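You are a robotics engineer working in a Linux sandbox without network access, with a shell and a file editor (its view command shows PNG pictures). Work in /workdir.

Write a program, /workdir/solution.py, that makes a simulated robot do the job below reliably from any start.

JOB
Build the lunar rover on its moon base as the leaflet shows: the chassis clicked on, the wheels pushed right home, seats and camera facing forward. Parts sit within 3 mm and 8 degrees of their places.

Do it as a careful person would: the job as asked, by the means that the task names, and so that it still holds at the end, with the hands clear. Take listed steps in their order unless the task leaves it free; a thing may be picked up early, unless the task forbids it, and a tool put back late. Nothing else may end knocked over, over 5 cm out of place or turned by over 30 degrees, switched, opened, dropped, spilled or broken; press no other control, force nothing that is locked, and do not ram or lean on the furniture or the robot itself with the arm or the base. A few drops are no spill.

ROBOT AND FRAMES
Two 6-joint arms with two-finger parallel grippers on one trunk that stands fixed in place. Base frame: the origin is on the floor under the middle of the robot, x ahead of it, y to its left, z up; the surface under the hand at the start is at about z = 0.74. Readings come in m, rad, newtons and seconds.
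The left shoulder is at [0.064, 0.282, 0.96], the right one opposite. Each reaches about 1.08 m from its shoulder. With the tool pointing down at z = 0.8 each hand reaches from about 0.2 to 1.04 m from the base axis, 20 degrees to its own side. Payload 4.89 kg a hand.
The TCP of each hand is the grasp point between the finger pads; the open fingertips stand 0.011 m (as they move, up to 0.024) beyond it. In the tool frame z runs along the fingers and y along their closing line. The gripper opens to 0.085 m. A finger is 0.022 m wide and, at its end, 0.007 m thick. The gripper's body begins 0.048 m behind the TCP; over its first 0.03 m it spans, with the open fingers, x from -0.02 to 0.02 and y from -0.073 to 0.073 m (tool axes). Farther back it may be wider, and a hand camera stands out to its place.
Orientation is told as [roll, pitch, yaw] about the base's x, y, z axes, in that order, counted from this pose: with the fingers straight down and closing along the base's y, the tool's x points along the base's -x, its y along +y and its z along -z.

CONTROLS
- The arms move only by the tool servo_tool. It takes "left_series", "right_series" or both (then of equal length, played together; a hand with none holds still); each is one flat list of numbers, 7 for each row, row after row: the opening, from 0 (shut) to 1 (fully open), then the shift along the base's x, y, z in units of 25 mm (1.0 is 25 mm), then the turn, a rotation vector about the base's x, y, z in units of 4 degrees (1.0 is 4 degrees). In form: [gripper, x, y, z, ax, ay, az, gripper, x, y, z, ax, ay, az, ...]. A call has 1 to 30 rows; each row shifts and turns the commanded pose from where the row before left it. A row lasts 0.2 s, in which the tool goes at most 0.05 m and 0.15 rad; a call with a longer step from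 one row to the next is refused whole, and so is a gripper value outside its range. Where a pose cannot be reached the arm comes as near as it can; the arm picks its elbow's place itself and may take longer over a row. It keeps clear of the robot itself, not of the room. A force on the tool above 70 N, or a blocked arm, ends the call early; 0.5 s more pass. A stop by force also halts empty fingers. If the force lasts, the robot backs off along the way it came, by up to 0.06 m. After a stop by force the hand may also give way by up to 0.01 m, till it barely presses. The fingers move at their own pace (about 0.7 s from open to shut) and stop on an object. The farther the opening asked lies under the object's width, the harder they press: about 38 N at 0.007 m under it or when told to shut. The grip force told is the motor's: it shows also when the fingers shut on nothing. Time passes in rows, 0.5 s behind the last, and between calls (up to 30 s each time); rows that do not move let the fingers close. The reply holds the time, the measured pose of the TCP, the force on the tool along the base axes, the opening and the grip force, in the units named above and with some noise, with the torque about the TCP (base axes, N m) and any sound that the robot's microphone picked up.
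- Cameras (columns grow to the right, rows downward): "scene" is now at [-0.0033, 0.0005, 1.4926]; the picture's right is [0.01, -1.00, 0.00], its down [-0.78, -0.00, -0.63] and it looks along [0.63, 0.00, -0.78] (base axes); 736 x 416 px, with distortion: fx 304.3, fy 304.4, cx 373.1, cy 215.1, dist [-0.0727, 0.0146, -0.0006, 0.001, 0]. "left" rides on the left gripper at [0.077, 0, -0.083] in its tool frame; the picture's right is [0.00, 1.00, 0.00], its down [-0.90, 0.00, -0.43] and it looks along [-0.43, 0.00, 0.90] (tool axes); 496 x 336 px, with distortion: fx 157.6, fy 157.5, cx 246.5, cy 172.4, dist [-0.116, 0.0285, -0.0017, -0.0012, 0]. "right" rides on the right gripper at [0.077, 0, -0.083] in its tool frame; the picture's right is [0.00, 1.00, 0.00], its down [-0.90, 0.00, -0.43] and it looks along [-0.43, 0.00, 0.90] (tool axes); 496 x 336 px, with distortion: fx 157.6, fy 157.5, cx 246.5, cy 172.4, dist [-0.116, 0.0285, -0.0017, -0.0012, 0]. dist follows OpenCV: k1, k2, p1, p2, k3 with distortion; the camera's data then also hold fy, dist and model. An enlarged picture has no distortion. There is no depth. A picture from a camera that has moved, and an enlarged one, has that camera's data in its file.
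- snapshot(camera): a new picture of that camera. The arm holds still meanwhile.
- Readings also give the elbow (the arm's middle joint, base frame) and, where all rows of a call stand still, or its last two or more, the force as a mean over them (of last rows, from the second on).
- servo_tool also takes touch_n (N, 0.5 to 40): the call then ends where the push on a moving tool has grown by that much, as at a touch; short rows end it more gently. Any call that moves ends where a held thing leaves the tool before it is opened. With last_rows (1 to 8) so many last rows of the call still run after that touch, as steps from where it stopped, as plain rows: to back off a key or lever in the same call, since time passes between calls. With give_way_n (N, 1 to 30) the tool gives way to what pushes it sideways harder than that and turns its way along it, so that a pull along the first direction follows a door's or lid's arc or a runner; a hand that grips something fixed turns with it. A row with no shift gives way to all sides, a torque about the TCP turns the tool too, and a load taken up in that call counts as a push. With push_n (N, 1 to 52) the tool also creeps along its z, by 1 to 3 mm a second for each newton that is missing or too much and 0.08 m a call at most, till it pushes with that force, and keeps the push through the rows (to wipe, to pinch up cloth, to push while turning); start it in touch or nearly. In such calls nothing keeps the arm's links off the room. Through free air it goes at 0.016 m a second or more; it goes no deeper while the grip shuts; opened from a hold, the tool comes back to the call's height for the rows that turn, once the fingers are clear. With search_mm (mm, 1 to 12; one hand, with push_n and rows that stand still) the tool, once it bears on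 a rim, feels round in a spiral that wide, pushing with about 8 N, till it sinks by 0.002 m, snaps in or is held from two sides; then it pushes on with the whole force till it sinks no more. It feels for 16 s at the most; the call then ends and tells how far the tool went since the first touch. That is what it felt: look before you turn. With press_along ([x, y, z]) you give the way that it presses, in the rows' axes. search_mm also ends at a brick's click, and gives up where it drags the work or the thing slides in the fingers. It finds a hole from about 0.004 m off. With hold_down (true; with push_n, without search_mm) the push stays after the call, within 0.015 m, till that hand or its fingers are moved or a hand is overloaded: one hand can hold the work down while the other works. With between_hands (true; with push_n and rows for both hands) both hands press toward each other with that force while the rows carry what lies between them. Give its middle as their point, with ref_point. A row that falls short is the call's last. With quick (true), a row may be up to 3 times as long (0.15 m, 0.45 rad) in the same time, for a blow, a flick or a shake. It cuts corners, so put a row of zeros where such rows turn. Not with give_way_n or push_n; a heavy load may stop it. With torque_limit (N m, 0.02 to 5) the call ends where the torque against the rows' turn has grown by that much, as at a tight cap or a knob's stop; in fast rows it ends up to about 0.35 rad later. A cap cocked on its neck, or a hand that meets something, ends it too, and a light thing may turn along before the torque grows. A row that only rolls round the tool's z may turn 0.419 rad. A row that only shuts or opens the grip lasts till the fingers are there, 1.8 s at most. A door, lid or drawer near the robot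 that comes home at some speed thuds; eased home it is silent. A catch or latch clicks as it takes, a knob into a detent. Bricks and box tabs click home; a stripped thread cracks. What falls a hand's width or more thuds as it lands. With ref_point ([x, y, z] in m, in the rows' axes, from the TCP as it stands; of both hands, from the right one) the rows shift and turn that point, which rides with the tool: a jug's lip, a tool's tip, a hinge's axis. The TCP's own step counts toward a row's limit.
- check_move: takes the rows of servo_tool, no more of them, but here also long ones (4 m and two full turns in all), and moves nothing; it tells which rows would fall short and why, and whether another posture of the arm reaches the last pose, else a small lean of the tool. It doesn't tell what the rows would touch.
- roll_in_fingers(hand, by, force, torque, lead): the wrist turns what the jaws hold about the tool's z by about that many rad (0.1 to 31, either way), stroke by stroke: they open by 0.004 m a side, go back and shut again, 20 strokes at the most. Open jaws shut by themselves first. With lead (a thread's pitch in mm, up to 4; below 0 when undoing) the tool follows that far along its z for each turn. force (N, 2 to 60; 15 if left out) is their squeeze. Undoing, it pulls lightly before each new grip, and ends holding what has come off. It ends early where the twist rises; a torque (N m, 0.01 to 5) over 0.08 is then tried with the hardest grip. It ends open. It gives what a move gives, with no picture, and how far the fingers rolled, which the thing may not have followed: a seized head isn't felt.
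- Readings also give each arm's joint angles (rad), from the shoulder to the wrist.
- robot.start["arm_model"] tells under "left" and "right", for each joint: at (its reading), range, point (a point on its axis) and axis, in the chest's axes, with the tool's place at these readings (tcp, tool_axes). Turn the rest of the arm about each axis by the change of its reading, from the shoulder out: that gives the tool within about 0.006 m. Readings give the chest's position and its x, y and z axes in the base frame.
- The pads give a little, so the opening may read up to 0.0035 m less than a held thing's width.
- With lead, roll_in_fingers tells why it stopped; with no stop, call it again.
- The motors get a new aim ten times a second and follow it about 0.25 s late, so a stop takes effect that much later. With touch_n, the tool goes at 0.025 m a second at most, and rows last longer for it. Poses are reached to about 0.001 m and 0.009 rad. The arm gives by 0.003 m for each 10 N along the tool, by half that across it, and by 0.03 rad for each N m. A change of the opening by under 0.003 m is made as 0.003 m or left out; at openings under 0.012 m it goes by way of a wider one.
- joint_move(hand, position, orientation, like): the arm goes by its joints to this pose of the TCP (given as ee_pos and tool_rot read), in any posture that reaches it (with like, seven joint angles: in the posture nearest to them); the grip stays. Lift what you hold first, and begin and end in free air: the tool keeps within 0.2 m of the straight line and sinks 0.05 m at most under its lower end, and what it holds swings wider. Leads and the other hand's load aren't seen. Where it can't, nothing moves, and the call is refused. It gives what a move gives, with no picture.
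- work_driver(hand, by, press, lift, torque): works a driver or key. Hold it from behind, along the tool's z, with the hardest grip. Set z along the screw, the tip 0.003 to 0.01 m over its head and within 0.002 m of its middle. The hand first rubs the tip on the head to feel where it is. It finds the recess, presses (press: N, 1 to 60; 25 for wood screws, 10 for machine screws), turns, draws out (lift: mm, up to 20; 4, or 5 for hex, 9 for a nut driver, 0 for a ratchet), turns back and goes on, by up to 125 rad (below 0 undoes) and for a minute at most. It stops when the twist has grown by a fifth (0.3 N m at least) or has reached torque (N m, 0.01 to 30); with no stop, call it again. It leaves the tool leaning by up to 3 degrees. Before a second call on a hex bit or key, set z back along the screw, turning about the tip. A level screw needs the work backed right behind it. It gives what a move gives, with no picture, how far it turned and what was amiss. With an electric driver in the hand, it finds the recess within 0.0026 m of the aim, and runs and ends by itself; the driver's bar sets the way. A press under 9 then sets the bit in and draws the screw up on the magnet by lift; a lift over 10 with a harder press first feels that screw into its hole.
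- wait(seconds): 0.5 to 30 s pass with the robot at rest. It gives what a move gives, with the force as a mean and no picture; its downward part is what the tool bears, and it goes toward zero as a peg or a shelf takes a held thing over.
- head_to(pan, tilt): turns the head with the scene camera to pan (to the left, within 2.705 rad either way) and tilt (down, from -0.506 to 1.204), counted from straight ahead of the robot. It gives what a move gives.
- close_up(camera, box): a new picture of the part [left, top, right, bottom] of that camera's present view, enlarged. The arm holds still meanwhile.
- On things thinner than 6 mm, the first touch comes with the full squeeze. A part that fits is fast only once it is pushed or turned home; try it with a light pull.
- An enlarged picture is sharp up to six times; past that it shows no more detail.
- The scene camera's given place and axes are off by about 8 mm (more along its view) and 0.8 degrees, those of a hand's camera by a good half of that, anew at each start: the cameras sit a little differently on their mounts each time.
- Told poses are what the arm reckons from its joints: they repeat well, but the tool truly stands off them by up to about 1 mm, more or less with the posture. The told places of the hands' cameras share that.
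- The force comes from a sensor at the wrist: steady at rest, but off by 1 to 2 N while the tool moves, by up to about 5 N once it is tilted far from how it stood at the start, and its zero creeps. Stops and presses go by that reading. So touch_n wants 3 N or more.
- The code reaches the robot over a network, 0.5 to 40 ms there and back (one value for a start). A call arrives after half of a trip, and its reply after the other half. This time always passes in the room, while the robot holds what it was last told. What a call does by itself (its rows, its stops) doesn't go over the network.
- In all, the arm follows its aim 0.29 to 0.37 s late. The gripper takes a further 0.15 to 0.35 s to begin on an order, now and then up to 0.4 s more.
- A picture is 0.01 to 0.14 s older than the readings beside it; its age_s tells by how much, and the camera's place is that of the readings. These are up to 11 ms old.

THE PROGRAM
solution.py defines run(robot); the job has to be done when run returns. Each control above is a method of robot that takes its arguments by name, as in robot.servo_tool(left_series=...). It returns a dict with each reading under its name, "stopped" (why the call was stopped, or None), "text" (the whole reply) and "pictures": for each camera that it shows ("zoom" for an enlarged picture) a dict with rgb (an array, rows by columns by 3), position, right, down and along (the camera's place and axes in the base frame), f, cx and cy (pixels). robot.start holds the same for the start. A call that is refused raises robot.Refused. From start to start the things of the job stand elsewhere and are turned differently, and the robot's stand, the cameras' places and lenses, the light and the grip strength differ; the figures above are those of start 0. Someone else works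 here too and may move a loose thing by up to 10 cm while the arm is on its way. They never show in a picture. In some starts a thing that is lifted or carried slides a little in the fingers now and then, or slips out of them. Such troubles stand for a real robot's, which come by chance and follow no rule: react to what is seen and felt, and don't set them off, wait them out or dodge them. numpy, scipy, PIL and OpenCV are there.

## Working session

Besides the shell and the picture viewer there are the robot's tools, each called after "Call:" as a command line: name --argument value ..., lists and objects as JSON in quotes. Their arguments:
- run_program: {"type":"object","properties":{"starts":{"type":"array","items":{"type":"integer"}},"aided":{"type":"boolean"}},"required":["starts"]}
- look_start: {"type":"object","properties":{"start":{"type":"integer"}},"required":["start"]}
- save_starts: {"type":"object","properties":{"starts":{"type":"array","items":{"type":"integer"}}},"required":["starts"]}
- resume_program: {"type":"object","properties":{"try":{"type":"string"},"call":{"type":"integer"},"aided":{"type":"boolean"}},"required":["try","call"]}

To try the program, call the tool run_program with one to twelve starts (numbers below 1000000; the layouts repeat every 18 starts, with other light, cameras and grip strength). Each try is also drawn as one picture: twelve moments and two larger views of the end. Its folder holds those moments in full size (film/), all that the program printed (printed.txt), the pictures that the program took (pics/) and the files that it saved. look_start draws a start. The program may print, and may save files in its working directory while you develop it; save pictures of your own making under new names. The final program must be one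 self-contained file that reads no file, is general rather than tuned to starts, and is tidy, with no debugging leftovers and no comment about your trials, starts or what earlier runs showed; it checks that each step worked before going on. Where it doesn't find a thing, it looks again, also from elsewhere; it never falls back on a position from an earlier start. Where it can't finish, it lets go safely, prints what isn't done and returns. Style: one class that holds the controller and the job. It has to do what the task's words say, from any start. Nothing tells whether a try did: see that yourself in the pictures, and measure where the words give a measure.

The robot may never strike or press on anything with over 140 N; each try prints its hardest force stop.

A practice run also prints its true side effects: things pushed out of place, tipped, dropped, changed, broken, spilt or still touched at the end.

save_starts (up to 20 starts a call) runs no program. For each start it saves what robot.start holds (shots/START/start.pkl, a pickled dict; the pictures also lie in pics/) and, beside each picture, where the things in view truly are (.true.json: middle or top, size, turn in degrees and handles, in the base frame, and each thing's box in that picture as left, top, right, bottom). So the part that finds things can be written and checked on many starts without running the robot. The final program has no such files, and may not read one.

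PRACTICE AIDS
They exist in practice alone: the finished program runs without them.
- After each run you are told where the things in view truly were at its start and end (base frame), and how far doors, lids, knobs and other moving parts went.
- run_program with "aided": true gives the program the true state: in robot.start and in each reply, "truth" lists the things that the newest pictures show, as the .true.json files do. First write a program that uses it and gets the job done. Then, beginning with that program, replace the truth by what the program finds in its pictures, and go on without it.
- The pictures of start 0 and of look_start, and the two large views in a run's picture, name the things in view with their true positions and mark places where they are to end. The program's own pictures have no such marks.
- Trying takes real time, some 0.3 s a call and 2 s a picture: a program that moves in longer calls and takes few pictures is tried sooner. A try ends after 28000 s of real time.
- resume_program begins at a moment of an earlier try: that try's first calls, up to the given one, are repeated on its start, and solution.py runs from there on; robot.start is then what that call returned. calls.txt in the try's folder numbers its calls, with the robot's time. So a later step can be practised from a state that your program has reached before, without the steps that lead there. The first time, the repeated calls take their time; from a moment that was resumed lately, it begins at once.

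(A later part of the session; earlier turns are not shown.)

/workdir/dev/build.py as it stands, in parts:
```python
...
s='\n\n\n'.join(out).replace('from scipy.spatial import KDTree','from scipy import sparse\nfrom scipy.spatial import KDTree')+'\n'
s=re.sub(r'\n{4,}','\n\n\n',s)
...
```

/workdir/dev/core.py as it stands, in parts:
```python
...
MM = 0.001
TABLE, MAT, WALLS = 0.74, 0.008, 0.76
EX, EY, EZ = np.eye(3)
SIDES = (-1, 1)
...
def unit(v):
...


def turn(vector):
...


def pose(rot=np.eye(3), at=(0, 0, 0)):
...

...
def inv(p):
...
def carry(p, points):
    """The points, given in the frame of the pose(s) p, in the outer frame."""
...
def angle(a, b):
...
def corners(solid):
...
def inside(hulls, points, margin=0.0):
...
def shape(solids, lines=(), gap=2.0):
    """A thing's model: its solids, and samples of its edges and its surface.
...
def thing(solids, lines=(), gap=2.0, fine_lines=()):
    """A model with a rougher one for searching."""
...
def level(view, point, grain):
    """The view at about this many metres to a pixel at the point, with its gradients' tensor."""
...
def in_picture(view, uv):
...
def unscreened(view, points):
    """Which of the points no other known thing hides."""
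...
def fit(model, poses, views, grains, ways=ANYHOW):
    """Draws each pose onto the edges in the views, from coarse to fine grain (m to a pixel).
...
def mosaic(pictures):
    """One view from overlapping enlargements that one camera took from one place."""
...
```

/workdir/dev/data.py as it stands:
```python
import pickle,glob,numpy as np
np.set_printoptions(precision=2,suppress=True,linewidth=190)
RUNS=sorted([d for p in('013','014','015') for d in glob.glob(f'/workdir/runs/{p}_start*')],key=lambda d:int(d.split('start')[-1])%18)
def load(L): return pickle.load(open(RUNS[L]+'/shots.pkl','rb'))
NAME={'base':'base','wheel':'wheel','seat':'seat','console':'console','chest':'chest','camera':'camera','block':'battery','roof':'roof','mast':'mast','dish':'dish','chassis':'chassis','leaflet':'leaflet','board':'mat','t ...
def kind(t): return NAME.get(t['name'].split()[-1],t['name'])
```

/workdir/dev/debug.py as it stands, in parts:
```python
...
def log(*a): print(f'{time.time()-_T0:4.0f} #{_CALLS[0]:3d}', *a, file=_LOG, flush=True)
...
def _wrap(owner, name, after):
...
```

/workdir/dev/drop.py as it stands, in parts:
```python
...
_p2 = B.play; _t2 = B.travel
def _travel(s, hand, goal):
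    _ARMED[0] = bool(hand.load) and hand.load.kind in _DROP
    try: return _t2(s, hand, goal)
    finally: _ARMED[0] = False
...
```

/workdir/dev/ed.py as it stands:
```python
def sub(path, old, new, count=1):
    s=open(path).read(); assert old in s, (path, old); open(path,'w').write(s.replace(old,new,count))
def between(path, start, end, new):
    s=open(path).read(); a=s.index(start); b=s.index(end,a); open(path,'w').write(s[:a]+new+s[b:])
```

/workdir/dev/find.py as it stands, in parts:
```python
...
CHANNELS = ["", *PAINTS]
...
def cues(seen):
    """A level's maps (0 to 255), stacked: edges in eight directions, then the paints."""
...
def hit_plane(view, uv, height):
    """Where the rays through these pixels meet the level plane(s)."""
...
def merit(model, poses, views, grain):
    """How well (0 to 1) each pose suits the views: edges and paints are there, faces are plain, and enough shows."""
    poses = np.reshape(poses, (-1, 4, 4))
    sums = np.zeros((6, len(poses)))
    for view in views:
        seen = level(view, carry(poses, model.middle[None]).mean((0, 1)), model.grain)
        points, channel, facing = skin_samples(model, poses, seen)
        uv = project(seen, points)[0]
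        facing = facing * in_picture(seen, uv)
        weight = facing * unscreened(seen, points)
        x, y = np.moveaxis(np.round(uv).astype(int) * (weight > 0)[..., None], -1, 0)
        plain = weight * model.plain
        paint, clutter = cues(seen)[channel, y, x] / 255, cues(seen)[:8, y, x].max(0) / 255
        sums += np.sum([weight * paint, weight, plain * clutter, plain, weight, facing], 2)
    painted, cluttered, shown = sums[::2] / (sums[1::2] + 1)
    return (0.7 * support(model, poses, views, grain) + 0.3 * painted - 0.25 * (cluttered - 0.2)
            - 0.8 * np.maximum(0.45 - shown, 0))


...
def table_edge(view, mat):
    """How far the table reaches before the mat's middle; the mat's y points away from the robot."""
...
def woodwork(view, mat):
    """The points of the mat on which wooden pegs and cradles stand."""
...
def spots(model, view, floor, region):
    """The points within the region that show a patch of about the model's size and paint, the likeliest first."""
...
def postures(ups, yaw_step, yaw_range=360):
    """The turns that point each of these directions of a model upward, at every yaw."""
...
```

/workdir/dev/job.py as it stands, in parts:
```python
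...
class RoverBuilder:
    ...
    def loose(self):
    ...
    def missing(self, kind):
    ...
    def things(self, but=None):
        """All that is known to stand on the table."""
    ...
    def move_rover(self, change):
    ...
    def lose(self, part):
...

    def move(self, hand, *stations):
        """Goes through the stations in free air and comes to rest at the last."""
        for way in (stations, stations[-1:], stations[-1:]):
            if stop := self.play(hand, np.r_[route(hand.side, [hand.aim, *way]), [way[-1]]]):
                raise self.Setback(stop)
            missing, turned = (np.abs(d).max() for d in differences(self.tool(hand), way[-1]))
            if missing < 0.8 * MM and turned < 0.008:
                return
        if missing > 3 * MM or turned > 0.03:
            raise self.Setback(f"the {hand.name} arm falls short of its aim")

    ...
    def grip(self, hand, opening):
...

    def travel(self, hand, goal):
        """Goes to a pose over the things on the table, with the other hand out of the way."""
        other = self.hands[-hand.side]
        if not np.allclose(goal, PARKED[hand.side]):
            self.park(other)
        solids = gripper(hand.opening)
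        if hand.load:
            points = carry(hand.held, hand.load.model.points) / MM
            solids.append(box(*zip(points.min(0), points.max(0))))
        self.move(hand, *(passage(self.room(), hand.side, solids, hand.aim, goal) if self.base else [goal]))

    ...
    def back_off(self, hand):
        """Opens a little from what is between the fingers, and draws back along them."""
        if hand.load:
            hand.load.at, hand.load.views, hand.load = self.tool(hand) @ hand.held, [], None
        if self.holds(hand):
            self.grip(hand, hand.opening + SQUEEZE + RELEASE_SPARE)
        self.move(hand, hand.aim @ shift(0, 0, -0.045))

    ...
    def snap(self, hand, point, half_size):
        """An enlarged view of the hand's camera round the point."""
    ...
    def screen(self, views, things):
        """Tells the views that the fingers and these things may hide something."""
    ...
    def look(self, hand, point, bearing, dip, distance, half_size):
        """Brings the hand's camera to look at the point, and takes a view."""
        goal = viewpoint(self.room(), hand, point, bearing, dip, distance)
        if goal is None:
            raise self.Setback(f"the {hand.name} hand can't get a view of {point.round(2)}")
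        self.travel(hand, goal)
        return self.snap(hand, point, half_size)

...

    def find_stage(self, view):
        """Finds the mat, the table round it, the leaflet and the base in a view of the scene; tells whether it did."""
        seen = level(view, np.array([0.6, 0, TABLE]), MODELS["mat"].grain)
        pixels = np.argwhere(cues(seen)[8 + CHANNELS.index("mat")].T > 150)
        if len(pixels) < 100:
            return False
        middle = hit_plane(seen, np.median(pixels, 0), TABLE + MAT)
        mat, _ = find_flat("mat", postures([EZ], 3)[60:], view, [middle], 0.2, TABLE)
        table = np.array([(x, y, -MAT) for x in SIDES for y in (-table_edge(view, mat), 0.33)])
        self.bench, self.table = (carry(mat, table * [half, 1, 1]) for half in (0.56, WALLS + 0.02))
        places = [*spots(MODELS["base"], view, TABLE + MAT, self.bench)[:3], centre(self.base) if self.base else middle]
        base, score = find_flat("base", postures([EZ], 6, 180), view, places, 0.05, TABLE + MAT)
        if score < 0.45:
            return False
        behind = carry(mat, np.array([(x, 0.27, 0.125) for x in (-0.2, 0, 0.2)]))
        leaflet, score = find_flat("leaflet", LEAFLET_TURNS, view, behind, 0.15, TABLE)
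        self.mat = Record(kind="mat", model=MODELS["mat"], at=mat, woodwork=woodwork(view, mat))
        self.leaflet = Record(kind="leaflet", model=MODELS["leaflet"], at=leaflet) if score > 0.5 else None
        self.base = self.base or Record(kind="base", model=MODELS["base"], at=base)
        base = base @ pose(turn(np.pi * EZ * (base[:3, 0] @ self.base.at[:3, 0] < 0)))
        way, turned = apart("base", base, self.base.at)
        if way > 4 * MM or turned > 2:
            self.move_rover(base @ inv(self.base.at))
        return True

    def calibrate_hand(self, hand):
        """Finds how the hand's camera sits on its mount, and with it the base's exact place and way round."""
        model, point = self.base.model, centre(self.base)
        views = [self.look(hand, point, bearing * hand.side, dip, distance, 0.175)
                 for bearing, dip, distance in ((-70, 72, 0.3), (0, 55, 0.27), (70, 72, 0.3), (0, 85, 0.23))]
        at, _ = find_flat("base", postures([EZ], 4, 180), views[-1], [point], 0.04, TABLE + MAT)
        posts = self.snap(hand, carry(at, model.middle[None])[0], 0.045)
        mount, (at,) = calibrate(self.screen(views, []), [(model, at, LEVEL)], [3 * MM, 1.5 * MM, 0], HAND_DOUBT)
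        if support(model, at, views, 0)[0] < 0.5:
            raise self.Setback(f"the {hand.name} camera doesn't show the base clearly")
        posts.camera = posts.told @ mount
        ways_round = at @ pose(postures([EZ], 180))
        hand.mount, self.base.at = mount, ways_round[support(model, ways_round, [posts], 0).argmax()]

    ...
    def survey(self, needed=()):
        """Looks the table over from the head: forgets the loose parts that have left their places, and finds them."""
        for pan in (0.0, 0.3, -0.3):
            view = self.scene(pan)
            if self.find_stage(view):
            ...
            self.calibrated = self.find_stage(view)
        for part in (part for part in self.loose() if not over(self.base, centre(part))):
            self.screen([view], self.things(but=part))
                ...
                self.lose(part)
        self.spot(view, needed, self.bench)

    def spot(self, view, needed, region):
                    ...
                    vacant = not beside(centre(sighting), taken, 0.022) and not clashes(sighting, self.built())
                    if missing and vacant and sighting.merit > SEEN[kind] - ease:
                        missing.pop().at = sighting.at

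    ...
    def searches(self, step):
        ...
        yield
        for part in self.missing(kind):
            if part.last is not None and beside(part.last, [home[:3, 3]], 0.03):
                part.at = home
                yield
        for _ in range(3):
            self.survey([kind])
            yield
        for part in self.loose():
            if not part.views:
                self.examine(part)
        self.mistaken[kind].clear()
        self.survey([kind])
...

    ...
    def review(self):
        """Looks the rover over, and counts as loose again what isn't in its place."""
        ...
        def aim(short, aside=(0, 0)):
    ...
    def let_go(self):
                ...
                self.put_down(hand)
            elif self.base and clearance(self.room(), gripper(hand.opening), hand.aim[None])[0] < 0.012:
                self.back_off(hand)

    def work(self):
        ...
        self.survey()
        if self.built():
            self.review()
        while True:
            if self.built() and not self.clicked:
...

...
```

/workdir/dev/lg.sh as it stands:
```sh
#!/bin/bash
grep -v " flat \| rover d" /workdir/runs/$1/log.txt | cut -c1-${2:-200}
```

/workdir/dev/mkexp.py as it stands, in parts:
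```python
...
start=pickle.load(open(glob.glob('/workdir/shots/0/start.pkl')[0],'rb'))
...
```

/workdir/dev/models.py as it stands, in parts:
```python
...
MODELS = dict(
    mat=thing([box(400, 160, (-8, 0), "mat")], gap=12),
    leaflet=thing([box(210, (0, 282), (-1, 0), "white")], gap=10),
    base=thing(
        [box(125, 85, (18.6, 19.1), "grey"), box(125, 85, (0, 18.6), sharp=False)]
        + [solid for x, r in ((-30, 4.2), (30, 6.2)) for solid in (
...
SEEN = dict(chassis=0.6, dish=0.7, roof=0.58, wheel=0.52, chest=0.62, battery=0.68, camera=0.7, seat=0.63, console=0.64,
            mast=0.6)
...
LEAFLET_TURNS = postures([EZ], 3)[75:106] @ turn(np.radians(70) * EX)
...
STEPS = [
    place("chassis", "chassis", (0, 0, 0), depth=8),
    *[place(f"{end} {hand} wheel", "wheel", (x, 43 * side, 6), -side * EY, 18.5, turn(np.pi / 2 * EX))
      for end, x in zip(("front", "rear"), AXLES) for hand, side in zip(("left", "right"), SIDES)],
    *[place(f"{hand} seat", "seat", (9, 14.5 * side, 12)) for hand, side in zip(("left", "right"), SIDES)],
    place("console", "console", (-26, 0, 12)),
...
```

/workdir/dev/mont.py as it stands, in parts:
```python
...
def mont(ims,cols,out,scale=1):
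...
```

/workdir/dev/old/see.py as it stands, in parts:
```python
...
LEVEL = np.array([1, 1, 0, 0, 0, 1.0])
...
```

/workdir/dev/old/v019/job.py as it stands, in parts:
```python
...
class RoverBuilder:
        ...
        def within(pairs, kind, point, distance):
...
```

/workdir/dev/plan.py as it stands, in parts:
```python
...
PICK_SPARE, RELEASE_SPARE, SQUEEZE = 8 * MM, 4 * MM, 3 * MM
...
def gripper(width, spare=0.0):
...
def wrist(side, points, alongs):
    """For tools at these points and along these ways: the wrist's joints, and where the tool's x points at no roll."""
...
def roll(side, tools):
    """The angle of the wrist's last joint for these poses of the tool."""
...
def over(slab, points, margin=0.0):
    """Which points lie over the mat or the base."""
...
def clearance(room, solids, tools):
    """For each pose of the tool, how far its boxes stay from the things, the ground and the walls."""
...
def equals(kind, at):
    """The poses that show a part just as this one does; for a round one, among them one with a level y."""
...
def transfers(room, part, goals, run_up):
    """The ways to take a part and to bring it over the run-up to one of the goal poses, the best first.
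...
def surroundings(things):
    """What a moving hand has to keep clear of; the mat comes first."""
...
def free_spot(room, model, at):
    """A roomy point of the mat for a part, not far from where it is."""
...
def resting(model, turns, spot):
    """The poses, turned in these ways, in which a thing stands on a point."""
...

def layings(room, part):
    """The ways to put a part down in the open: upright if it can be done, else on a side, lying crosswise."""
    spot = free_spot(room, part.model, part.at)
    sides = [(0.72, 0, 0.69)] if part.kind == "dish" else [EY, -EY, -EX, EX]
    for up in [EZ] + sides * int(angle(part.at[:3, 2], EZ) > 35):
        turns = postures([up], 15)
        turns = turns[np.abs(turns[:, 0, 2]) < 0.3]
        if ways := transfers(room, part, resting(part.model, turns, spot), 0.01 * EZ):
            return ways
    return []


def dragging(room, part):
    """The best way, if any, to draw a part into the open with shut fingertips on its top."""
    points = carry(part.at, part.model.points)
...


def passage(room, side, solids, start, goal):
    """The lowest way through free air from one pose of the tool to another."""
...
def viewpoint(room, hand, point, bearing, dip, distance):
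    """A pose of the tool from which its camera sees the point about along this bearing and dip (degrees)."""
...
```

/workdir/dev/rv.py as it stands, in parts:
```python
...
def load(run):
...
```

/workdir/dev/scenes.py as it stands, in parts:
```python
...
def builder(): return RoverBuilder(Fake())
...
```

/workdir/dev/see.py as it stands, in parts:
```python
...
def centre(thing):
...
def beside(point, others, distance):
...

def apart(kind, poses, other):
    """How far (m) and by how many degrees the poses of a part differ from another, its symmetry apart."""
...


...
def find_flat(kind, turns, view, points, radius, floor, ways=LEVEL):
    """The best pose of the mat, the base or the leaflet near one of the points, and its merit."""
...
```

```bash
cd /workdir/dev; cat > t30.py <<'E'
from rv import *
from scenes import builder
np.set_printoptions(precision=3,suppress=True,linewidth=200)
V=load('028_start149'); me=builder()
for v in V[-12:]:
    a=wrist(v['side'],v['tool'][:3,3],v['tool'][:3,2]); print(v['call'],v['side'],v['tool'][:3,3],v['tool'][:3,2],a.joints.ravel(),a.stretch.round(3),roll(v['side'],v['tool']).round(2))
v=V[-1]; things=[Record(kind=k,model=MODELS[k],at=a) for k,a,_ in v['things']]; room=surroundings(things)
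hand=me.hands[1]; hand.opening=v['opening']; p=carry(things[1].at,.06*EZ[None])[0]
for b,d in ((-70,55),(0,85),(70,55)):
    t=viewpoint(room,hand,p,b,d,.25); a=wrist(1,t[:3,3],t[:3,2]); print(b,t[:3,3],t[:3,2],a.joints.ravel(),a.stretch.round(3),roll(1,t).round(2))
import pickle; s=pickle.load(open('/workdir/shots/0/start.pkl','rb')); 
for j in s['arm_model']['left']['joints'] if 'joints' in s['arm_model']['left'] else s['arm_model']['left']: print(j)
E
python t30.py; cat mkexp.py | head -30; cat e3.py
```

```text
235 -1 [0.524 0.001 0.85 ] [ 0.001  0.001 -1.   ] [ 0.524  0.     1.092  0.438 -0.05   1.092  0.502 -0.16   1.092] 0.53 0.56
236 -1 [0.524 0.001 0.85 ] [ 0.001  0.001 -1.   ] [ 0.524  0.     1.092  0.438 -0.05   1.092  0.502 -0.16   1.092] 0.53 0.56
272 1 [0.217 0.548 0.964] [ 0.122 -0.349 -0.929] [0.187 0.632 1.189 0.187 0.539 1.224 0.06  0.539 1.224] 0.29 2.81
276 1 [0.273 0.508 0.963] [-0.146  0.    -0.989] [0.308 0.508 1.203 0.242 0.434 1.213 0.147 0.518 1.213] 0.285 0.84
297 1 [0.216 0.604 0.963] [ 0.129 -0.346 -0.929] [0.185 0.687 1.188 0.186 0.594 1.223 0.059 0.593 1.223] 0.314 2.82
301 1 [0.272 0.565 0.962] [-0.149  0.002 -0.989] [0.308 0.564 1.202 0.253 0.481 1.21  0.147 0.551 1.21 ] 0.295 0.98
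339 1 [0.216 0.55  0.964] [ 0.13  -0.348 -0.928] [0.185 0.634 1.188 0.186 0.54  1.224 0.059 0.539 1.224] 0.289 2.82
341 1 [0.273 0.51  0.964] [-0.141  0.003 -0.99 ] [0.307 0.509 1.204 0.242 0.434 1.213 0.146 0.518 1.213] 0.284 0.84
363 1 [0.216 0.605 0.964] [ 0.13  -0.345 -0.93 ] [0.185 0.688 1.189 0.185 0.594 1.224 0.058 0.593 1.224] 0.316 2.82
365 1 [0.273 0.566 0.964] [-0.148  0.002 -0.989] [0.309 0.566 1.203 0.254 0.483 1.211 0.148 0.553 1.211] 0.297 0.98
386 1 [0.216 0.619 0.963] [ 0.129 -0.344 -0.93 ] [0.185 0.702 1.188 0.186 0.609 1.222 0.059 0.608 1.222] 0.323 2.82
390 1 [0.272 0.58  0.964] [-0.143 -0.002 -0.99 ] [0.307 0.58  1.203 0.255 0.495 1.211 0.146 0.561 1.211] 0.301 1.02
-70 [0.216 0.619 0.963] [ 0.125 -0.344 -0.93 ] [0.186 0.702 1.188 0.186 0.608 1.223 0.059 0.608 1.223] 0.323 2.82
0 [0.272 0.58  0.963] [-0.148  0.    -0.989] [0.308 0.58  1.203 0.256 0.495 1.21  0.147 0.562 1.21 ] 0.301 1.01
70 [0.216 0.54  0.963] [ 0.125  0.344 -0.93 ] [0.186 0.457 1.188 0.189 0.363 1.154 0.062 0.359 1.154] 0.203 0.36
at
range
point
axis
slides
tcp
tool_axes
"""python mkexp.py RUN CALL expfile : solution.py = controller restored from the recorded view at CALL + expfile's exp(me, hand)"""
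import sys,pickle,glob,subprocess,numpy as np
run,call,name=sys.argv[1],int(sys.argv[2]),sys.argv[3]
V=pickle.load(open(glob.glob(f'/workdir/runs/{run}*')[0]+'/views.pkl','rb'))
v=[v for v in V if v['call']<=call][-1]
mounts={u['side']:(np.linalg.inv(u['told'])@u['camera']).tolist() for u in V if u['call']<=call}
eyes={u['side']:(np.linalg.inv(u['tool'])@u['told']).tolist() for u in V if u['call']<=call}
st=dict(side=v['side'],opening=float(v['opening']),load=v['load'],held=None if v['held'] is None else v['held'].tolist(),things=[(k,a.tolist(),b) for k,a,b in v['things']],mounts=mounts,eyes=eyes)
start=pickle.load(open(glob.glob('/workdir/shots/0/start.pkl')[0],'rb'))
lens={n:{k:(np.asarray(x).tolist()) for k,x in p.items() if k!='rgb'}|dict(shape=p['rgb'].shape) for n,p in start['pictures'].items()}
open('_exp.py','w').write(f'''_ST={st!r}
_LENS={lens!r}
def run(robot):
    robot = _Robot(robot)
    robot.start = dict(robot.r.wait(seconds=0.5)); robot.start['pictures']={{n: dict(p, rgb=np.zeros(p['shape'],np.uint8)) for n,p in _LENS.items()}}
    me = RoverBuilder(robot); me.calibrated = me.clicked = True
    for s,h in me.hands.items(): h.mount=np.array(_ST['mounts'][s]); h.eye=np.array(_ST['eyes'][s]); h.opening=min(OPEN,me.now[h.name+'_width'])
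    for k,a,b in _ST['things']:
        a=np.array(a)
        if k in('mat','base','leaflet'): setattr(me,k,Record(kind=k,model=MODELS[k],at=a))
        else:
            p=me.missing(k)[0]; p.at=a
            if b: p.step=min([s for s in STEPS if s.kind==k],key=lambda s:np.linalg.norm((me.base.at@s.home-a)[:3,3]))
    me.table = carry(me.mat.at, np.array([(x, y, -MAT) for x in (-0.56, 0.56) for y in (-0.22, 0.33)]))
    hand=me.hands[_ST['side']]; hand.opening=_ST['opening']
    if _ST['load']: hand.load=me.missing(_ST['load'])[0]; hand.held=np.array(_ST['held']); hand.load.at=me.tool(hand)@hand.held
    try: exp(me,hand)
    finally: pickle.dump(_VIEWS, open('views.pkl', 'wb'))
'''+open(name+'.py').read())
subprocess.run(['python','build.py','debug','_exp'])
def exp(me,hand):
    def show(tag):
        print(tag, me.now['t'], 'tip', np.round((me.tool(hand)@shift(0,0,fingertip(hand.opening)))[:3,3]*1e3,1), 'F', me.now[hand.name+'_ft_force'], 'M', me.now[hand.name+'_ft_torque'], 'w', me.now[hand.name+'_width'], me.now['stopped'], me.now[hand.name+'_joint angles'], me.now[hand.name+'_elbow'])
    show('start')
    for k in range(3):
        me.feel(hand, hand.aim@shift(0,0,.008), 3*MM); show('feel')
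        print(me.now['text'][-400:] if k==0 else '')
    p=(me.tool(hand)@shift(0,0,.01))[:3,3]
    me.snap(hand,p,.06)
    me.robot.snapshot(camera='scene'); me.robot.snapshot(camera=hand.name)
    o=me.hands[-hand.side]
    me.robot.close_up(camera='scene', box=[373,100,553,220])
```

```bash
cd /workdir/dev; grep " flat " ../runs/028_start149/log.txt | cut -c1-100 | head -24; python - <<'E'
import json,glob,numpy as np,cv2
from PIL import Image
from job import *
from mont import mont
d='/workdir/runs/028_start149/pics/'
js=sorted(glob.glob(d+'*_zoom.json')); 
J=[(j,json.load(open(j))) for j in js]
sc=[(j,m) for j,m in J if m['position'][2]>1.4]
print(len(sc),[j.split('/')[-1][:3] for j,m in sc[::12]])
ims=[]
for k in (2,3):
    tiles=[dict(m,rgb=np.array(Image.open(j[:-4]+'png').convert('RGB'))) for j,m in sc[12*k:12*k+12]]
    im=mosaic(tiles)['rgb']; ims.append(cv2.resize(im,None,fx=.45,fy=.45,interpolation=cv2.INTER_AREA))
mont([i[:ims[0].shape[0]-2,:ims[0].shape[1]-2] for i in ims],2,'/tmp/o.png')
E
```

```text
  14 # 15  flat mat 0.61 [542.29  57.52 748.  ]
  15 # 15  flat base 0.73 [564.46  61.61 748.  ]
  15 # 15  flat leaflet 0.77 [757.24 196.29 740.34]
  27 # 24  flat base 0.79 [567.52  62.05 748.  ]
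  43 # 39  flat base 0.62 [556.77  66.35 748.  ]
  43 # 40  flat base 0.89 [560.03  61.2  753.35]
  44 # 40  flat mat 0.69 [545.86  65.33 748.  ]
  44 # 40  flat base 0.86 [566.82  64.63 748.  ]
  45 # 40  flat leaflet 0.76 [761.32 197.39 740.34]
 234 #138  flat mat 0.71 [545.97  65.25 748.  ]
 235 #138  flat base 0.71 [566.92  64.57 748.  ]
 235 #138  flat leaflet 0.76 [761.42 197.29 740.34]
 390 #253  flat mat 0.72 [545.99  65.26 748.  ]
 390 #253  flat base 0.69 [231.15 457.28 748.  ]
 390 #253  flat leaflet 0.76 [761.42 197.29 740.34]
 407 #270  flat mat 0.72 [545.99  65.27 748.  ]
 407 #270  flat base 0.72 [230.9  509.56 748.  ]
 407 #270  flat leaflet 0.76 [761.41 197.29 740.34]
 428 #295  flat mat 0.72 [545.99  65.27 748.  ]
 429 #295  flat base 0.75 [230.59 565.15 748.  ]
 429 #295  flat leaflet 0.76 [761.42 197.29 740.34]
 449 #320  flat mat 0.72 [545.99  65.27 748.  ]
 449 #320  flat base 0.69 [231.16 457.27 748.  ]
 449 #320  flat leaflet 0.76 [761.42 197.3  740.34]
108 ['005', '153', '279', '296', '322', '348', '366', '389', '414']
```

View /tmp/o.png

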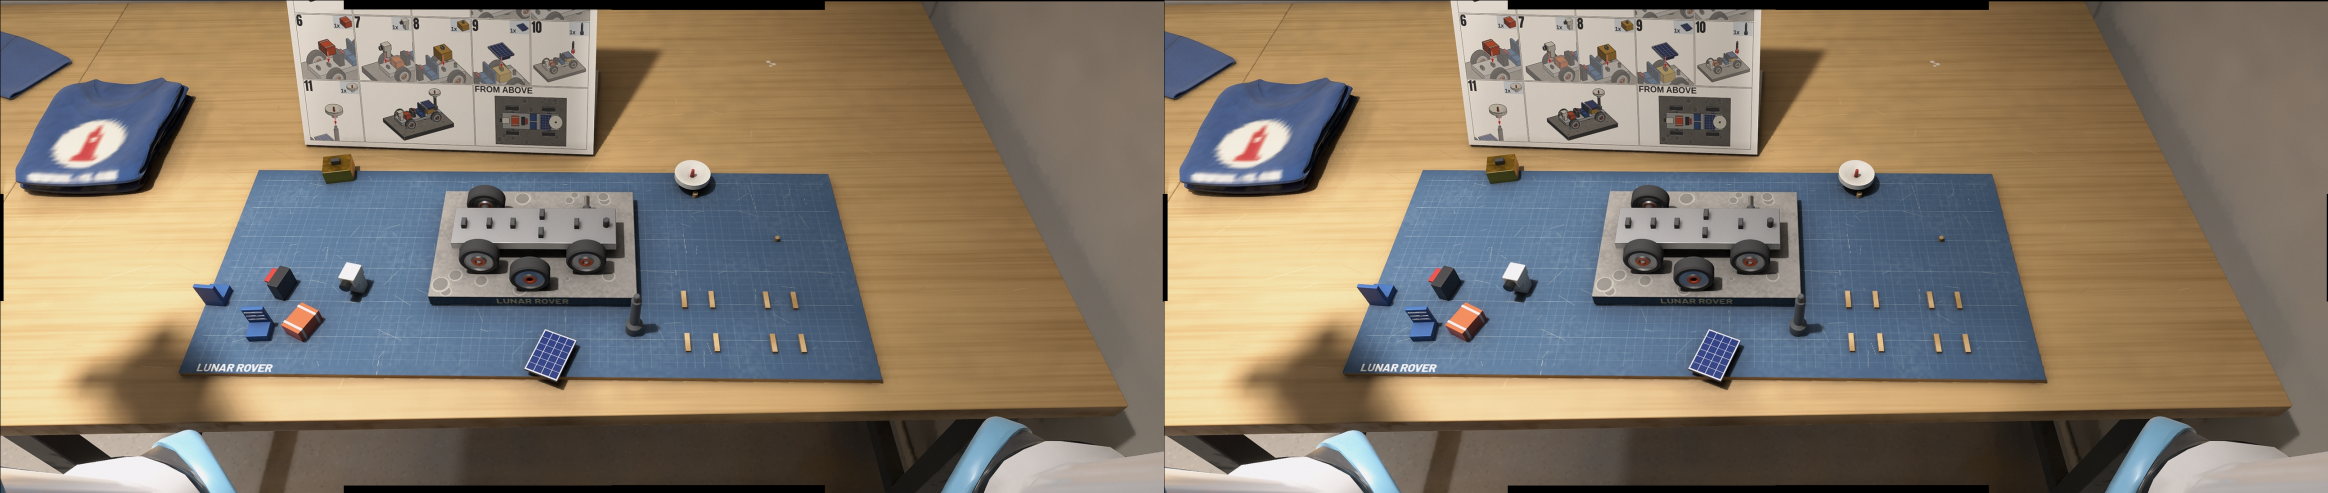

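```bash
cd /workdir/dev; grep "spot" ../runs/028_start149/log.txt | cut -c1-110 | head -3; echo ---147; ./lg.sh 028_start147 150 | grep -A300 "DROP seat" | grep -v "STEP\|contact\|held d\|realign" | head -24; echo ---146;  ./lg.sh 028_start146 170 | grep -A300 "DROP chest" | grep -v "STEP\|contact\|held d" | head -22; echo ---144; ./lg.sh 028_start144 150 | grep -A300 "DROP seat" | grep -v "STEP\|realign" | head -24
```

```text
  97 # 40 spot () 53s chassis[613 334] wheel[ 487 -133] wheel[ 427 -131] wheel[ 483 -232] wheel[ 423 -231] sea
 237 #138 spot () 2s wheel[ 277 -351] wheel[ 427 -130] wheel[ 483 -232] wheel[ 423 -231] seat[449 387] seat[50
 394 #253 spot () 3s wheel[ 276 -351] seat[449 387] seat[500 452] console[513 375] chest[456 337] camera[508 2
---147
 371 #254 SETBACK-DROP seat 13 33 [652.97 435.36 823.27] in base [-365.58  -89.97   75.27]
 372 #256 SETBACK Setback('the seat slipped out of the fingers') sup 0.7336721565286246 ['build', 'make_handy', 'put_down', 'travel', 'move', 'play']
 384 #270 spot () 2s seat[660 501] seat[465 485] console[576 456] chest[532 328] camera[546 242] battery[489 -55] roof[ 569 -326] mast[ 726 -228] dish
 400 #282  locate seat n2 m0.72 lead0.21 T124 [660.66 501.62 745.55] err [-0.3  0.6  0.6] 1.5s
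 401 #282  locate roof n2 m0.20 lead0.02 T100 [646.31 511.82 770.63] err [ 78.2 837.7  15.7] 1.6s
 401 #282  plan seat NONE 0.1s
 402 #282  plan seat NONE 0.3s
 402 #282  plan seat NONE 0.1s
 402 #282  plan seat NONE 0.1s
 402 #282  plan seat NONE 0.1s
 402 #282  plan seat side1 ax1 c0.6 tilt 19/15 0.3s
 410 #292  took seat w24.9 f18.7
 423 #301  locate seat n2 m0.65 lead0.30 T125 [675.59 391.87 754.31] err [-0.4 -0.1  1.3] 1.0s
 425 #301  locate roof n2 m0.20 lead0.02 T110 [666.81 400.35 769.61] err [ 98.9 726.3  14.6] 1.5s
 425 #301  plan seat NONE 0.0s
 425 #301  plan seat NONE 0.3s
 425 #301  plan seat NONE 0.1s
 425 #301  plan seat NONE 0.1s
 425 #301  plan seat NONE 0.1s
 426 #301  plan seat side1 ax1 c0.8 tilt 20/15 0.3s
 433 #312  took seat w25.2 f18.5
 444 #323  locate seat n2 m0.62 lead0.27 T124 [675.93 390.36 754.11] err [-0.1  0.4  1.1] 1.0s
 446 #323  locate roof n2 m0.20 lead0.00 T77 [668.15 398.09 772.12] err [100.1 724.1  17.1] 1.5s
 446 #323  plan seat NONE 0.0s
---146
 488 #337 SETBACK-DROP chest 19 20 [695.59 -47.44 851.75] in base [-54.34   0.55 103.75]
 489 #339 SETBACK Setback('the chest slipped out of the fingers') sup 0.8271233948040544 ['build', 'push_on', 'travel', 'move', 'play']
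 503 #353 spot () 4s chest camera[623 145] battery[492 249] roof[ 703 -366] mast[807  98] dish[ 491 -354] mem 373
 512 #359  in_place console n3 False [0.2  0.41 0.41 0.41 0.28 0.2 ]
 523 #364  locate console n2 m0.66 lead0.21 T4 [661.43 -50.45 814.97] err [-1.8  0.5 -0. ] 4.9s
 523 #364  in_place console n2 False [0.24 0.41 0.41 0.36 0.14 0.22]
 523 #364  plan console side-1 ax1 c-0.0 tilt 4/0 0.5s
 526 #367  realign d[0.1 0.1 0. ] s0.70 err [-1.5  0.8  0. ]
 530 #371 SETBACK Setback("the fingers didn't close on the console") sup 0.7030399396456869 ['build', 'take']
 549 #387 spot () 3s console[662 -50] chest camera[623 145] battery[492 249] roof[ 703 -366] mast[807  98] dish[ 491 -354] mem 376
 575 #398  locate console n2 m0.61 lead0.10 T0 [662.57 -50.19 814.74] err [-1.7  0.8 -0.3] 5.9s
 591 #403  locate chest n2 m0.42 lead0.14 T165 [657.1  -50.25 808.65] err [ -43.9    3.7 -125.3] 8.0s
 630 #418 spot ['chest'] 27s chest[723  22] camera[623 145] battery[492 249] roof[ 703 -366] mast[807  98] dish[ 491 -354] mem 380
 655 #423  locate chest n2 m0.27 lead0.02 T105 [684.18 -16.44 836.33] err [ 261.2  504.6 -296.7] 5.4s
 703 #439 spot ['chest'] 34s chest camera[623 145] battery[492 249] roof[ 703 -366] mast[807  98] dish[ 491 -354] mem 380
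 765 #452 spot ['chest'] 42s chest camera[623 145] battery[492 249] roof[ 703 -366] mast[807  98] dish[ 491 -354] mem 380
 789 #458  locate camera n2 m0.73 lead0.20 T0 [624.72 144.83 766.42] err [ 0.7  0.8 -0.4] 2.5s
 792 #458  locate dish n2 m0.38 lead0.05 T115 [622.29 149.77 773.9 ] err [130.2 504.8  10.9] 2.8s
 805 #466  locate roof n2 m0.71 lead0.25 T0 [ 701.85 -363.16  755.29] err [-1.2  0.8  0.2] 2.5s
 817 #475  locate mast n2 m0.58 lead0.35 T0 [807.33  97.24 783.52] err [ 0.3  1.3 -0.2] 0.9s
 871 #491 spot ['chest'] 41s chest[723  22] camera[625 145] battery[492 249] roof[ 702 -363] mast[807  97] dish[ 491 -354] mem 383
 898 #495  locate chest n2 m0.28 lead0.00 T100 [686.77 -16.3  833.94] err [ 263.8  503.7 -299.1] 7.1s
---144
 370 #258 SETBACK-DROP seat 17 17 [635.32 -24.52 851.6 ] in base [  8.4  -15.36 103.6 ]
 371 #260 SETBACK Setback('the seat slipped out of the fingers') sup 0.7064409053253216 ['build', 'push_on', 'travel', 'move', 'play']
 387 #276 spot () 5s seat seat[558 384] console[570 315] chest[636 413] camera[561 222] battery[489  -2] roof[ 766 -310] mast[ 453 -314] dish[ 578 -42
 398 #283  plan seat side1 ax0 c1.3 tilt 0/0 0.1s
 407 #294  took seat w24.1 f19.0
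 414 #298  held d[ 0.1 -0.1  0.1] r0.0 sup 0.81/0.81/0.86 err [ 0.5 -0.7 -0.2]
 418 #300   contact 5 [  9.1 -15.2  49.8] F [-0.6 -0.3  1.5]
 419 #301   contact 5 [  9.3 -15.2  49.8] F [-0.5  0.1  1.3]
 419 #301 SETBACK Setback('the left seat met something on its way to the rover') sup 0.7032170441347949 ['build', 'push_on']
 425 #304   contact 4 [ -96.1 -158.2  -40.3] F [-0.3  0.1  0.9]
 442 #320 spot () 4s seat seat[502  91] console[570 315] chest[636 413] camera[561 222] battery[489  -2] roof[ 766 -310] mast[ 453 -314] dish[ 578 -42
 460 #334  locate seat n2 m0.48 lead0.23 T7 [501.87  90.01 765.17] err [ 0.9 -1.  -1.8] 1.6s
 463 #334  locate roof n2 m0.26 lead0.05 T108 [490.62  96.6  781.02] err [-276.3  403.6   26.1] 2.4s
 463 #334  plan seat side1 ax0 c5.6 tilt 7/0 0.1s
 470 #345  took seat w24.1 f18.9
 474 #348  held d[0.1 0.1 0.1] r0.0 sup 0.83/0.82/0.83 err [ 0.6 -0.6 -0.9]
 478 #350   contact 5 [  9.7 -15.1  49.7] F [-0.6  0.2  1.5]
 480 #351   contact 5 [  9.8 -15.1  49.7] F [-0.4  0.1  1. ]
 480 #351 SETBACK Setback('the left seat met something on its way to the rover') sup 0.7161055582355803 ['build', 'push_on']
 486 #354   contact 4 [ -96.5 -157.7  -40.8] F [-0.1  0.3  0.6]
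 503 #371 spot () 4s seat seat[502  91] console[570 315] chest[636 413] camera[561 222] battery[489  -2] roof[ 766 -310] mast[ 453 -314] dish[ 578 -42
 521 #385  locate seat n2 m0.67 lead0.35 T0 [501.23  91.   767.57] err [0.2 0.  0.6] 1.4s
 523 #385  locate roof n2 m0.29 lead0.03 T5 [515.81  83.8  754.39] err [-251.2  390.8   -0.7] 2.2s
 523 #385  plan seat side1 ax0 c2.9 tilt 0/0 0.1s
```

```bash
cd /workdir/dev; cat > /tmp/e.py <<'E'
from ed import *
sub('find.py','''        facing = facing * in_picture(seen, uv)
        weight = facing * unscreened(seen, points)''','''        weight = facing * in_picture(seen, uv) * unscreened(seen, points)''')
between('job.py','    def find_stage(','    def calibrate_hand(','''    def still_there(self, thing, view):
        """Whether a view of the scene shows a thing where it is thought to be."""
        self.screen([view], self.things(but=thing))
        at = fit(thing.model, thing.at, [view], [thing.model.grain, 0.6 * MM], LEVEL)[0]
        return apart(thing.kind, at, thing.at)[0] < 5 * MM and merit(thing.model, at, [view], 0.5 * MM)[0] > 0.45

    def find_stage(self, view):
        """Finds the mat, the table round it, the leaflet and the base in a view of the scene; tells whether it did."""
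        seen = level(view, np.array([0.6, 0, TABLE]), MODELS["mat"].grain)
        pixels = np.argwhere(cues(seen)[8 + CHANNELS.index("mat")].T > 150)
        if len(pixels) < 100:
            return False
        middle = hit_plane(seen, np.median(pixels, 0), TABLE + MAT)
        mat, _ = find_flat("mat", postures([EZ], 3)[60:], *self.screen([view], []), [middle], 0.2, TABLE)
        self.mat = Record(kind="mat", model=MODELS["mat"], at=mat, woodwork=woodwork(view, mat))
        table = np.array([(x, y, -MAT) for x in SIDES for y in (-table_edge(view, mat), 0.33)])
        self.bench, self.table = (carry(mat, table * [half, 1, 1]) for half in (0.56, WALLS + 0.02))
        behind = carry(mat, np.array([(x, 0.27, 0.125) for x in (-0.2, 0, 0.2)]))
        leaflet, score = find_flat("leaflet", LEAFLET_TURNS, view, behind, 0.15, TABLE)
        self.leaflet = Record(kind="leaflet", model=MODELS["leaflet"], at=leaflet) if score > 0.5 else self.leaflet
        if self.calibrated and self.still_there(self.base, view):
            return True
        places = [*spots(MODELS["base"], *self.screen([view], []), TABLE + MAT, self.bench)[:3], middle]
        places += [centre(self.base)] if self.base else []
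        base, score = find_flat("base", postures([EZ], 6, 180), view, places, 0.05, TABLE + MAT)
        if score < 0.45 or not over(self.mat, base[:3, 3]):
            return False
        self.base = self.base or Record(kind="base", model=MODELS["base"], at=base)
        base = base @ pose(turn(np.pi * EZ * (base[:3, 0] @ self.base.at[:3, 0] < 0)))
        way, turned = apart("base", base, self.base.at)
        if way > 4 * MM or turned > 2:
            self.move_rover(base @ inv(self.base.at))
        return True

''')
between('job.py','        for part in (part for part in self.loose() if not over','        self.spot(view, needed, self.bench)','''        for part in self.loose():
            if not over(self.base, centre(part)) and not self.still_there(part, view):
                self.lose(part)
''')
sub('job.py','''                    if missing and vacant and sighting.merit > SEEN[kind] - ease:''','''                    if missing and vacant and within(region, centre(sighting)) and sighting.merit > SEEN[kind] - ease:''')
sub('see.py','''def apart(''','''def within(region, point):
    return cv2.pointPolygonTest(cv2.convexHull(np.float32(region[:, :2])), tuple(point[:2]), False) > 0


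def apart(''')
sub('job.py','''        yield
        for part in self.missing(kind):
            if part.last is not None and beside(part.last, [home[:3, 3]], 0.03):
                part.at = home
                yield
        for _ in range(3):''','''        for part in self.missing(kind):
            if part.last is not None and beside(part.last, [home[:3, 3]], 0.04):
                part.at = home
        yield
        for _ in range(3):''')
sub('job.py','''            self.grip(hand, hand.opening + SQUEEZE + RELEASE_SPARE)''','''            self.grip(hand, max(hand.opening + SQUEEZE, self.now[hand.name + "_width"]) + RELEASE_SPARE)''')
sub('job.py','''            elif self.base and clearance(self.room(), gripper(hand.opening), hand.aim[None])[0] < 0.012:
                self.back_off(hand)''','''            elif self.base and clearance(self.room(), gripper(hand.opening), hand.aim[None])[0] < 0.012:
                self.back_off(hand)''')
sub('job.py','''        if self.built():
            self.review()
        while True:''','''        if self.built() and all(part.at is not None for part in self.parts):
            self.review()
        while True:''')
sub('job.py','''    def move(self, hand, *stations):
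        """Goes through the stations in free air and comes to rest at the last."""''','''    def move(self, hand, *stations, slack=3 * MM):
        """Goes through the stations in free air and comes to rest at the last, within the slack."""''')
sub('job.py','if missing > 3 * MM or turned > 0.03:','if missing > slack or turned > 10 * slack:')
sub('job.py','def travel(self, hand, goal):','def travel(self, hand, goal, slack=3 * MM):')
sub('job.py','''        self.move(hand, *(passage(self.room(), hand.side, solids, hand.aim, goal) if self.base else [goal]))''','''        stations = passage(self.room(), hand.side, solids, hand.aim, goal) if self.base else [goal]
        self.move(hand, *stations, slack=slack)''')
sub('job.py','''        self.travel(hand, goal)
        return self.snap(''','''        self.travel(hand, goal, slack=0.03)
        return self.snap(''')
between('plan.py','def layings(','def dragging(','''def layings(room, part):
    """The ways to put a part down in the open: upright, or so nearly that it rights itself, or else on a new side."""
    spot, present = free_spot(room, part.model, part.at), part.at[2, :3]
    sides = [(0.72, 0, 0.69)] if part.kind == "dish" else [EY, -EY, -EX, EX]
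    ups = [EZ + 0.4 * unit(present * [1, 1, 0]), *(side for side in sides if angle(side, present) > 40)]
    for up in [EZ] + ups * int(angle(present, EZ) > 35):
        turns = postures([up], 15)
        turns = turns[np.abs(turns[:, 0, 2]) < 0.3]
        if ways := transfers(room, part, resting(part.model, turns, spot), 0.01 * EZ):
            return ways
    return []


''')
sub('drop.py','def _travel(s, hand, goal):','def _travel(s, hand, goal, **k):'); sub('drop.py','_t2(s, hand, goal)','_t2(s, hand, goal, **k)')
E
PYTHONPATH=. python /tmp/e.py; cat > t31.py <<'E'
"""every resting posture of every part, in the open: can it be built within a few moves?"""
from rv import *
from scipy.spatial import ConvexHull
import sys
np.set_printoptions(precision=2,suppress=True)
def mass_centre(m):
    lo,hi=m.points.min(0),m.points.max(0); g=np.stack(np.meshgrid(*[np.arange(a+.0005,b,.001) for a,b in zip(lo,hi)]),-1).reshape(-1,3)
    return g[inside(m.hulls,g)].mean(0)
def rests(m,c):
    P=np.concatenate([corners(s) for s in m.solids]); H=ConvexHull(P); out=[]
    for e in H.equations:
        n=e[:3]; foot=c-n*(n@c+e[3])
        if (H.equations[:,:3]@foot+H.equations[:,3]<2e-5).all() and not any(angle(-n,o)<3 or m.round and abs(angle(-n,EZ)-angle(o,EZ))<3 for o in out): out.append(-n)
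    return out
def tumble(m,c,up):
    P=np.concatenate([corners(s) for s in m.solids])-c
    for _ in range(1500):
        p=P[(P@up).argmin()]; g=-(p-up*(p@up)); up=unit(up-.004*unit(g))
    return up
V=load('027_start140'); v=V[-1]; T=[Record(kind=k,model=MODELS[k],at=a,woodwork=np.zeros((0,3))) for k,a,_ in v['things']]
for step in STEPS[4:]:
    if step.name=='left seat': continue
    kind=step.kind; m=MODELS[kind]; c=mass_centre(m); home=T[1].at@step.home
    built=[Record(kind=s.kind,model=MODELS[s.kind],at=T[1].at@s.home) for s in STEPS[:STEPS.index(step)]]
    room=surroundings(T[:3]+built)
    for up in rests(m,c):
        res=[]
        for yaw in (0,3,6,9):
            at=resting(m,postures([up],30)[[yaw]],np.array([.55,.27,.748]))[0]; part=Record(kind=kind,model=m,at=at,tried=[]); s=''
            for k in range(5):
                w=transfers(room,part,equals(kind,home),-(step.depth+5*MM)*(T[1].at[:3,:3]@step.way))
                if w and (w[0].cost<6 or k): s+='ok'; break
                l=layings(room,part)
                if not l: s+='ok*' if w else 'STUCK'; break
                g=l[0].goal; u=tumble(m,c,g[2,:3]); rot=g[:3,:3]@turn(unit(np.cross(u,g[2,:3]))*np.radians(angle(u,g[2,:3]))); part.at=resting(m,rot[None],np.r_[g[:2,3],.748])[0]; s+=f'T{angle(u,EZ):.0f}>'
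            res.append(s)
        print(kind,up,f'T{angle(up,EZ):.0f}',res,flush=True)
E
timeout 560 python t31.py
```

```text
wheel [-0.5  -0.87  0.  ] T90 ['ok', 'ok', 'ok', 'ok']
wheel [ 0. -0. -1.] T180 ['T0>ok', 'T0>ok', 'T0>ok', 'T0>ok']
wheel [ 0. -0.  1.] T0 ['T0>ok', 'T0>ok', 'T0>ok', 'T0>ok']
seat [0. 0. 1.] T0 ['ok', 'ok', 'ok', 'ok']
seat [-0.  1.  0.] T90 ['T0>ok', 'T0>ok', 'T0>ok', 'T0>ok']
seat [-1.  0.  0.] T90 ['T0>ok', 'T0>ok', 'T0>ok', 'T0>ok']
seat [-0. -1.  0.] T90 ['T0>ok', 'T0>ok', 'T0>ok', 'T0>ok']
seat [ 0.82  0.   -0.58] T125 ['T0>ok', 'T0>ok', 'T0>ok', 'T0>ok']
console [1. 0. 0.] T90 ['T0>ok', 'T0>ok', 'T0>ok', 'T0>ok']
console [0. 1. 0.] T90 ['T0>ok', 'T0>ok', 'ok', 'ok']
console [ 0.  0. -1.] T180 ['T73>ok', 'T73>ok', 'T73>ok', 'T73>ok']
console [-0. -1. -0.] T90 ['ok', 'ok', 'ok', 'ok']
console [-0. -0.  1.] T0 ['ok', 'ok', 'ok', 'ok']
console [-0.96 -0.    0.29] T73 ['ok', 'ok', 'ok', 'ok']
console [-0.55 -0.83  0.  ] T90 ['T0>ok', 'T0>ok', 'T0>ok', 'T0>ok']
console [-0.55  0.83  0.  ] T90 ['T0>ok', 'T0>ok', 'T0>ok', 'T0>ok']
chest [0. 0. 1.] T0 ['ok', 'ok', 'ok', 'ok']
chest [-0.  1. -0.] T90 ['T0>ok', 'T0>ok', 'T0>ok', 'T0>ok']
chest [-1.  0.  0.] T90 ['T0>ok', 'ok', 'ok', 'T0>ok']
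chest [1. 0. 0.] T90 ['ok', 'T0>ok', 'T0>ok', 'ok']
chest [-0. -1.  0.] T90 ['T0>ok', 'T0>ok', 'T0>ok', 'T0>ok']
chest [ 0.  0. -1.] T180 ['T90>T0>ok', 'T90>T0>ok', 'T90>T0>ok', 'T90>T0>ok']
camera [ 0.  0. -1.] T180 ['T83>ok', 'T83>ok', 'T83>ok', 'T83>ok']
camera [0. 0. 1.] T0 ['ok', 'ok', 'ok', 'ok']
camera [0. 1. 0.] T90 ['T0>ok', 'T0>ok', 'T0>ok', 'T0>ok']
camera [ 0. -1.  0.] T90 ['T0>ok', 'T0>ok', 'T0>ok', 'T0>ok']
camera [-0.99 -0.    0.13] T83 ['ok', 'ok', 'ok', 'ok']
camera [ 0.83 -0.    0.55] T56 ['ok', 'ok', 'ok', 'ok']
battery [0. 0. 1.] T0 ['ok', 'ok', 'ok', 'ok']
battery [-0.  1. -0.] T90 ['T0>ok', 'T0>ok', 'T0>ok', 'T0>ok']
battery [-0.    0.5  -0.87] T150 ['T90>T0>ok', 'T90>T0>ok', 'T90>T0>ok', 'T90>T0>ok']
battery [-1.  0.  0.] T90 ['T0>ok', 'T0>ok', 'T0>ok', 'T0>ok']
battery [-0. -1.  0.] T90 ['T0>ok', 'T0>ok', 'T0>ok', 'T0>ok']
battery [1. 0. 0.] T90 ['T0>ok', 'T0>ok', 'T0>ok', 'T0>ok']
battery [ 0.5   0.   -0.87] T150 ['T90>T0>ok', 'T90>T0>ok', 'T90>T0>ok', 'T90>T0>ok']
battery [-0.5   0.   -0.87] T150 ['T90>T0>ok', 'T90>T0>ok', 'T90>T0>ok', 'T90>T0>ok']
battery [ 0.   -0.5  -0.87] T150 ['T90>T0>ok', 'T90>T0>ok', 'T90>T0>ok', 'T90>T0>ok']
battery [-0. -0. -1.] T180 ['T90>T0>ok', 'T90>T0>ok', 'T90>T0>ok', 'T90>T0>ok']
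roof [-0. -0.  1.] T0 ['ok', 'ok', 'ok', 'ok']
roof [-0. -0. -1.] T180 ['T0>ok', 'T0>ok', 'T0>ok', 'T0>ok']
mast [ 0.86  0.5  -0.08] T95 ['T0>ok', 'T0>ok', 'T0>ok', 'T0>ok']
mast [-0. -0.  1.] T0 ['ok', 'ok', 'ok', 'ok']
mast [ 0. -0. -1.] T180 ['T94>ok', 'T94>ok', 'T94>ok', 'T94>ok']
dish [-0.64 -0.37  0.67] T48 ['ok', 'ok', 'ok', 'ok']
dish [ 0. -0.  1.] T0 ['ok', 'ok', 'ok', 'ok']
dish [-0.87  0.5   0.  ] T90 ['ok', 'ok', 'ok', 'ok']
dish [ 0.2  -0.12 -0.97] T167 ['STUCK', 'STUCK', 'STUCK', 'STUCK']
dish [-0.  0. -1.] T180 ['STUCK', 'STUCK', 'STUCK', 'STUCK']
```

```bash
cd /workdir/dev; cat > /tmp/e.py <<'E'
from ed import *
sub('plan.py','sides = [(0.72, 0, 0.69)] if part.kind == "dish"','sides = [EX + EZ, EX + EZ / 4] if part.kind == "dish"')
E
PYTHONPATH=. python /tmp/e.py; sed 's/for step in STEPS\[4:\]/for step in STEPS[-1:]/' t31.py > /tmp/t31b.py; PYTHONPATH=. python /tmp/t31b.py; cat >> debug.py <<'E'
_MER = [None]
_wrap(None, 'merit', lambda r, dt, *a: _MER.__setitem__(0, r))
_wrap(B, 'still_there', lambda r, dt, s, t, v: (t.kind == 'base' or not r) and log(f' still {t.kind} {r}', _MER[0][:1]))
E
python build.py debug drop
```

```text
1858 linesTraceback (most recent call last):
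  File "/tmp/t31b.py", line 2, in <module>
    from rv import *
  File "/workdir/dev/rv.py", line 2, in <module>
    from job import *
  File "/workdir/dev/job.py", line 1, in <module>
    from see import *
  File "/workdir/dev/see.py", line 1, in <module>
    from plan import *
  File "/workdir/dev/plan.py", line 1, in <module>
    from models import *
  File "/workdir/dev/models.py", line 1, in <module>
    from find import *
  File "/workdir/dev/find.py", line 1, in <module>
    from core import *
  File "/workdir/dev/core.py", line 7, in <module>
    import cv2
ModuleNotFoundError: No module named 'cv2'
```

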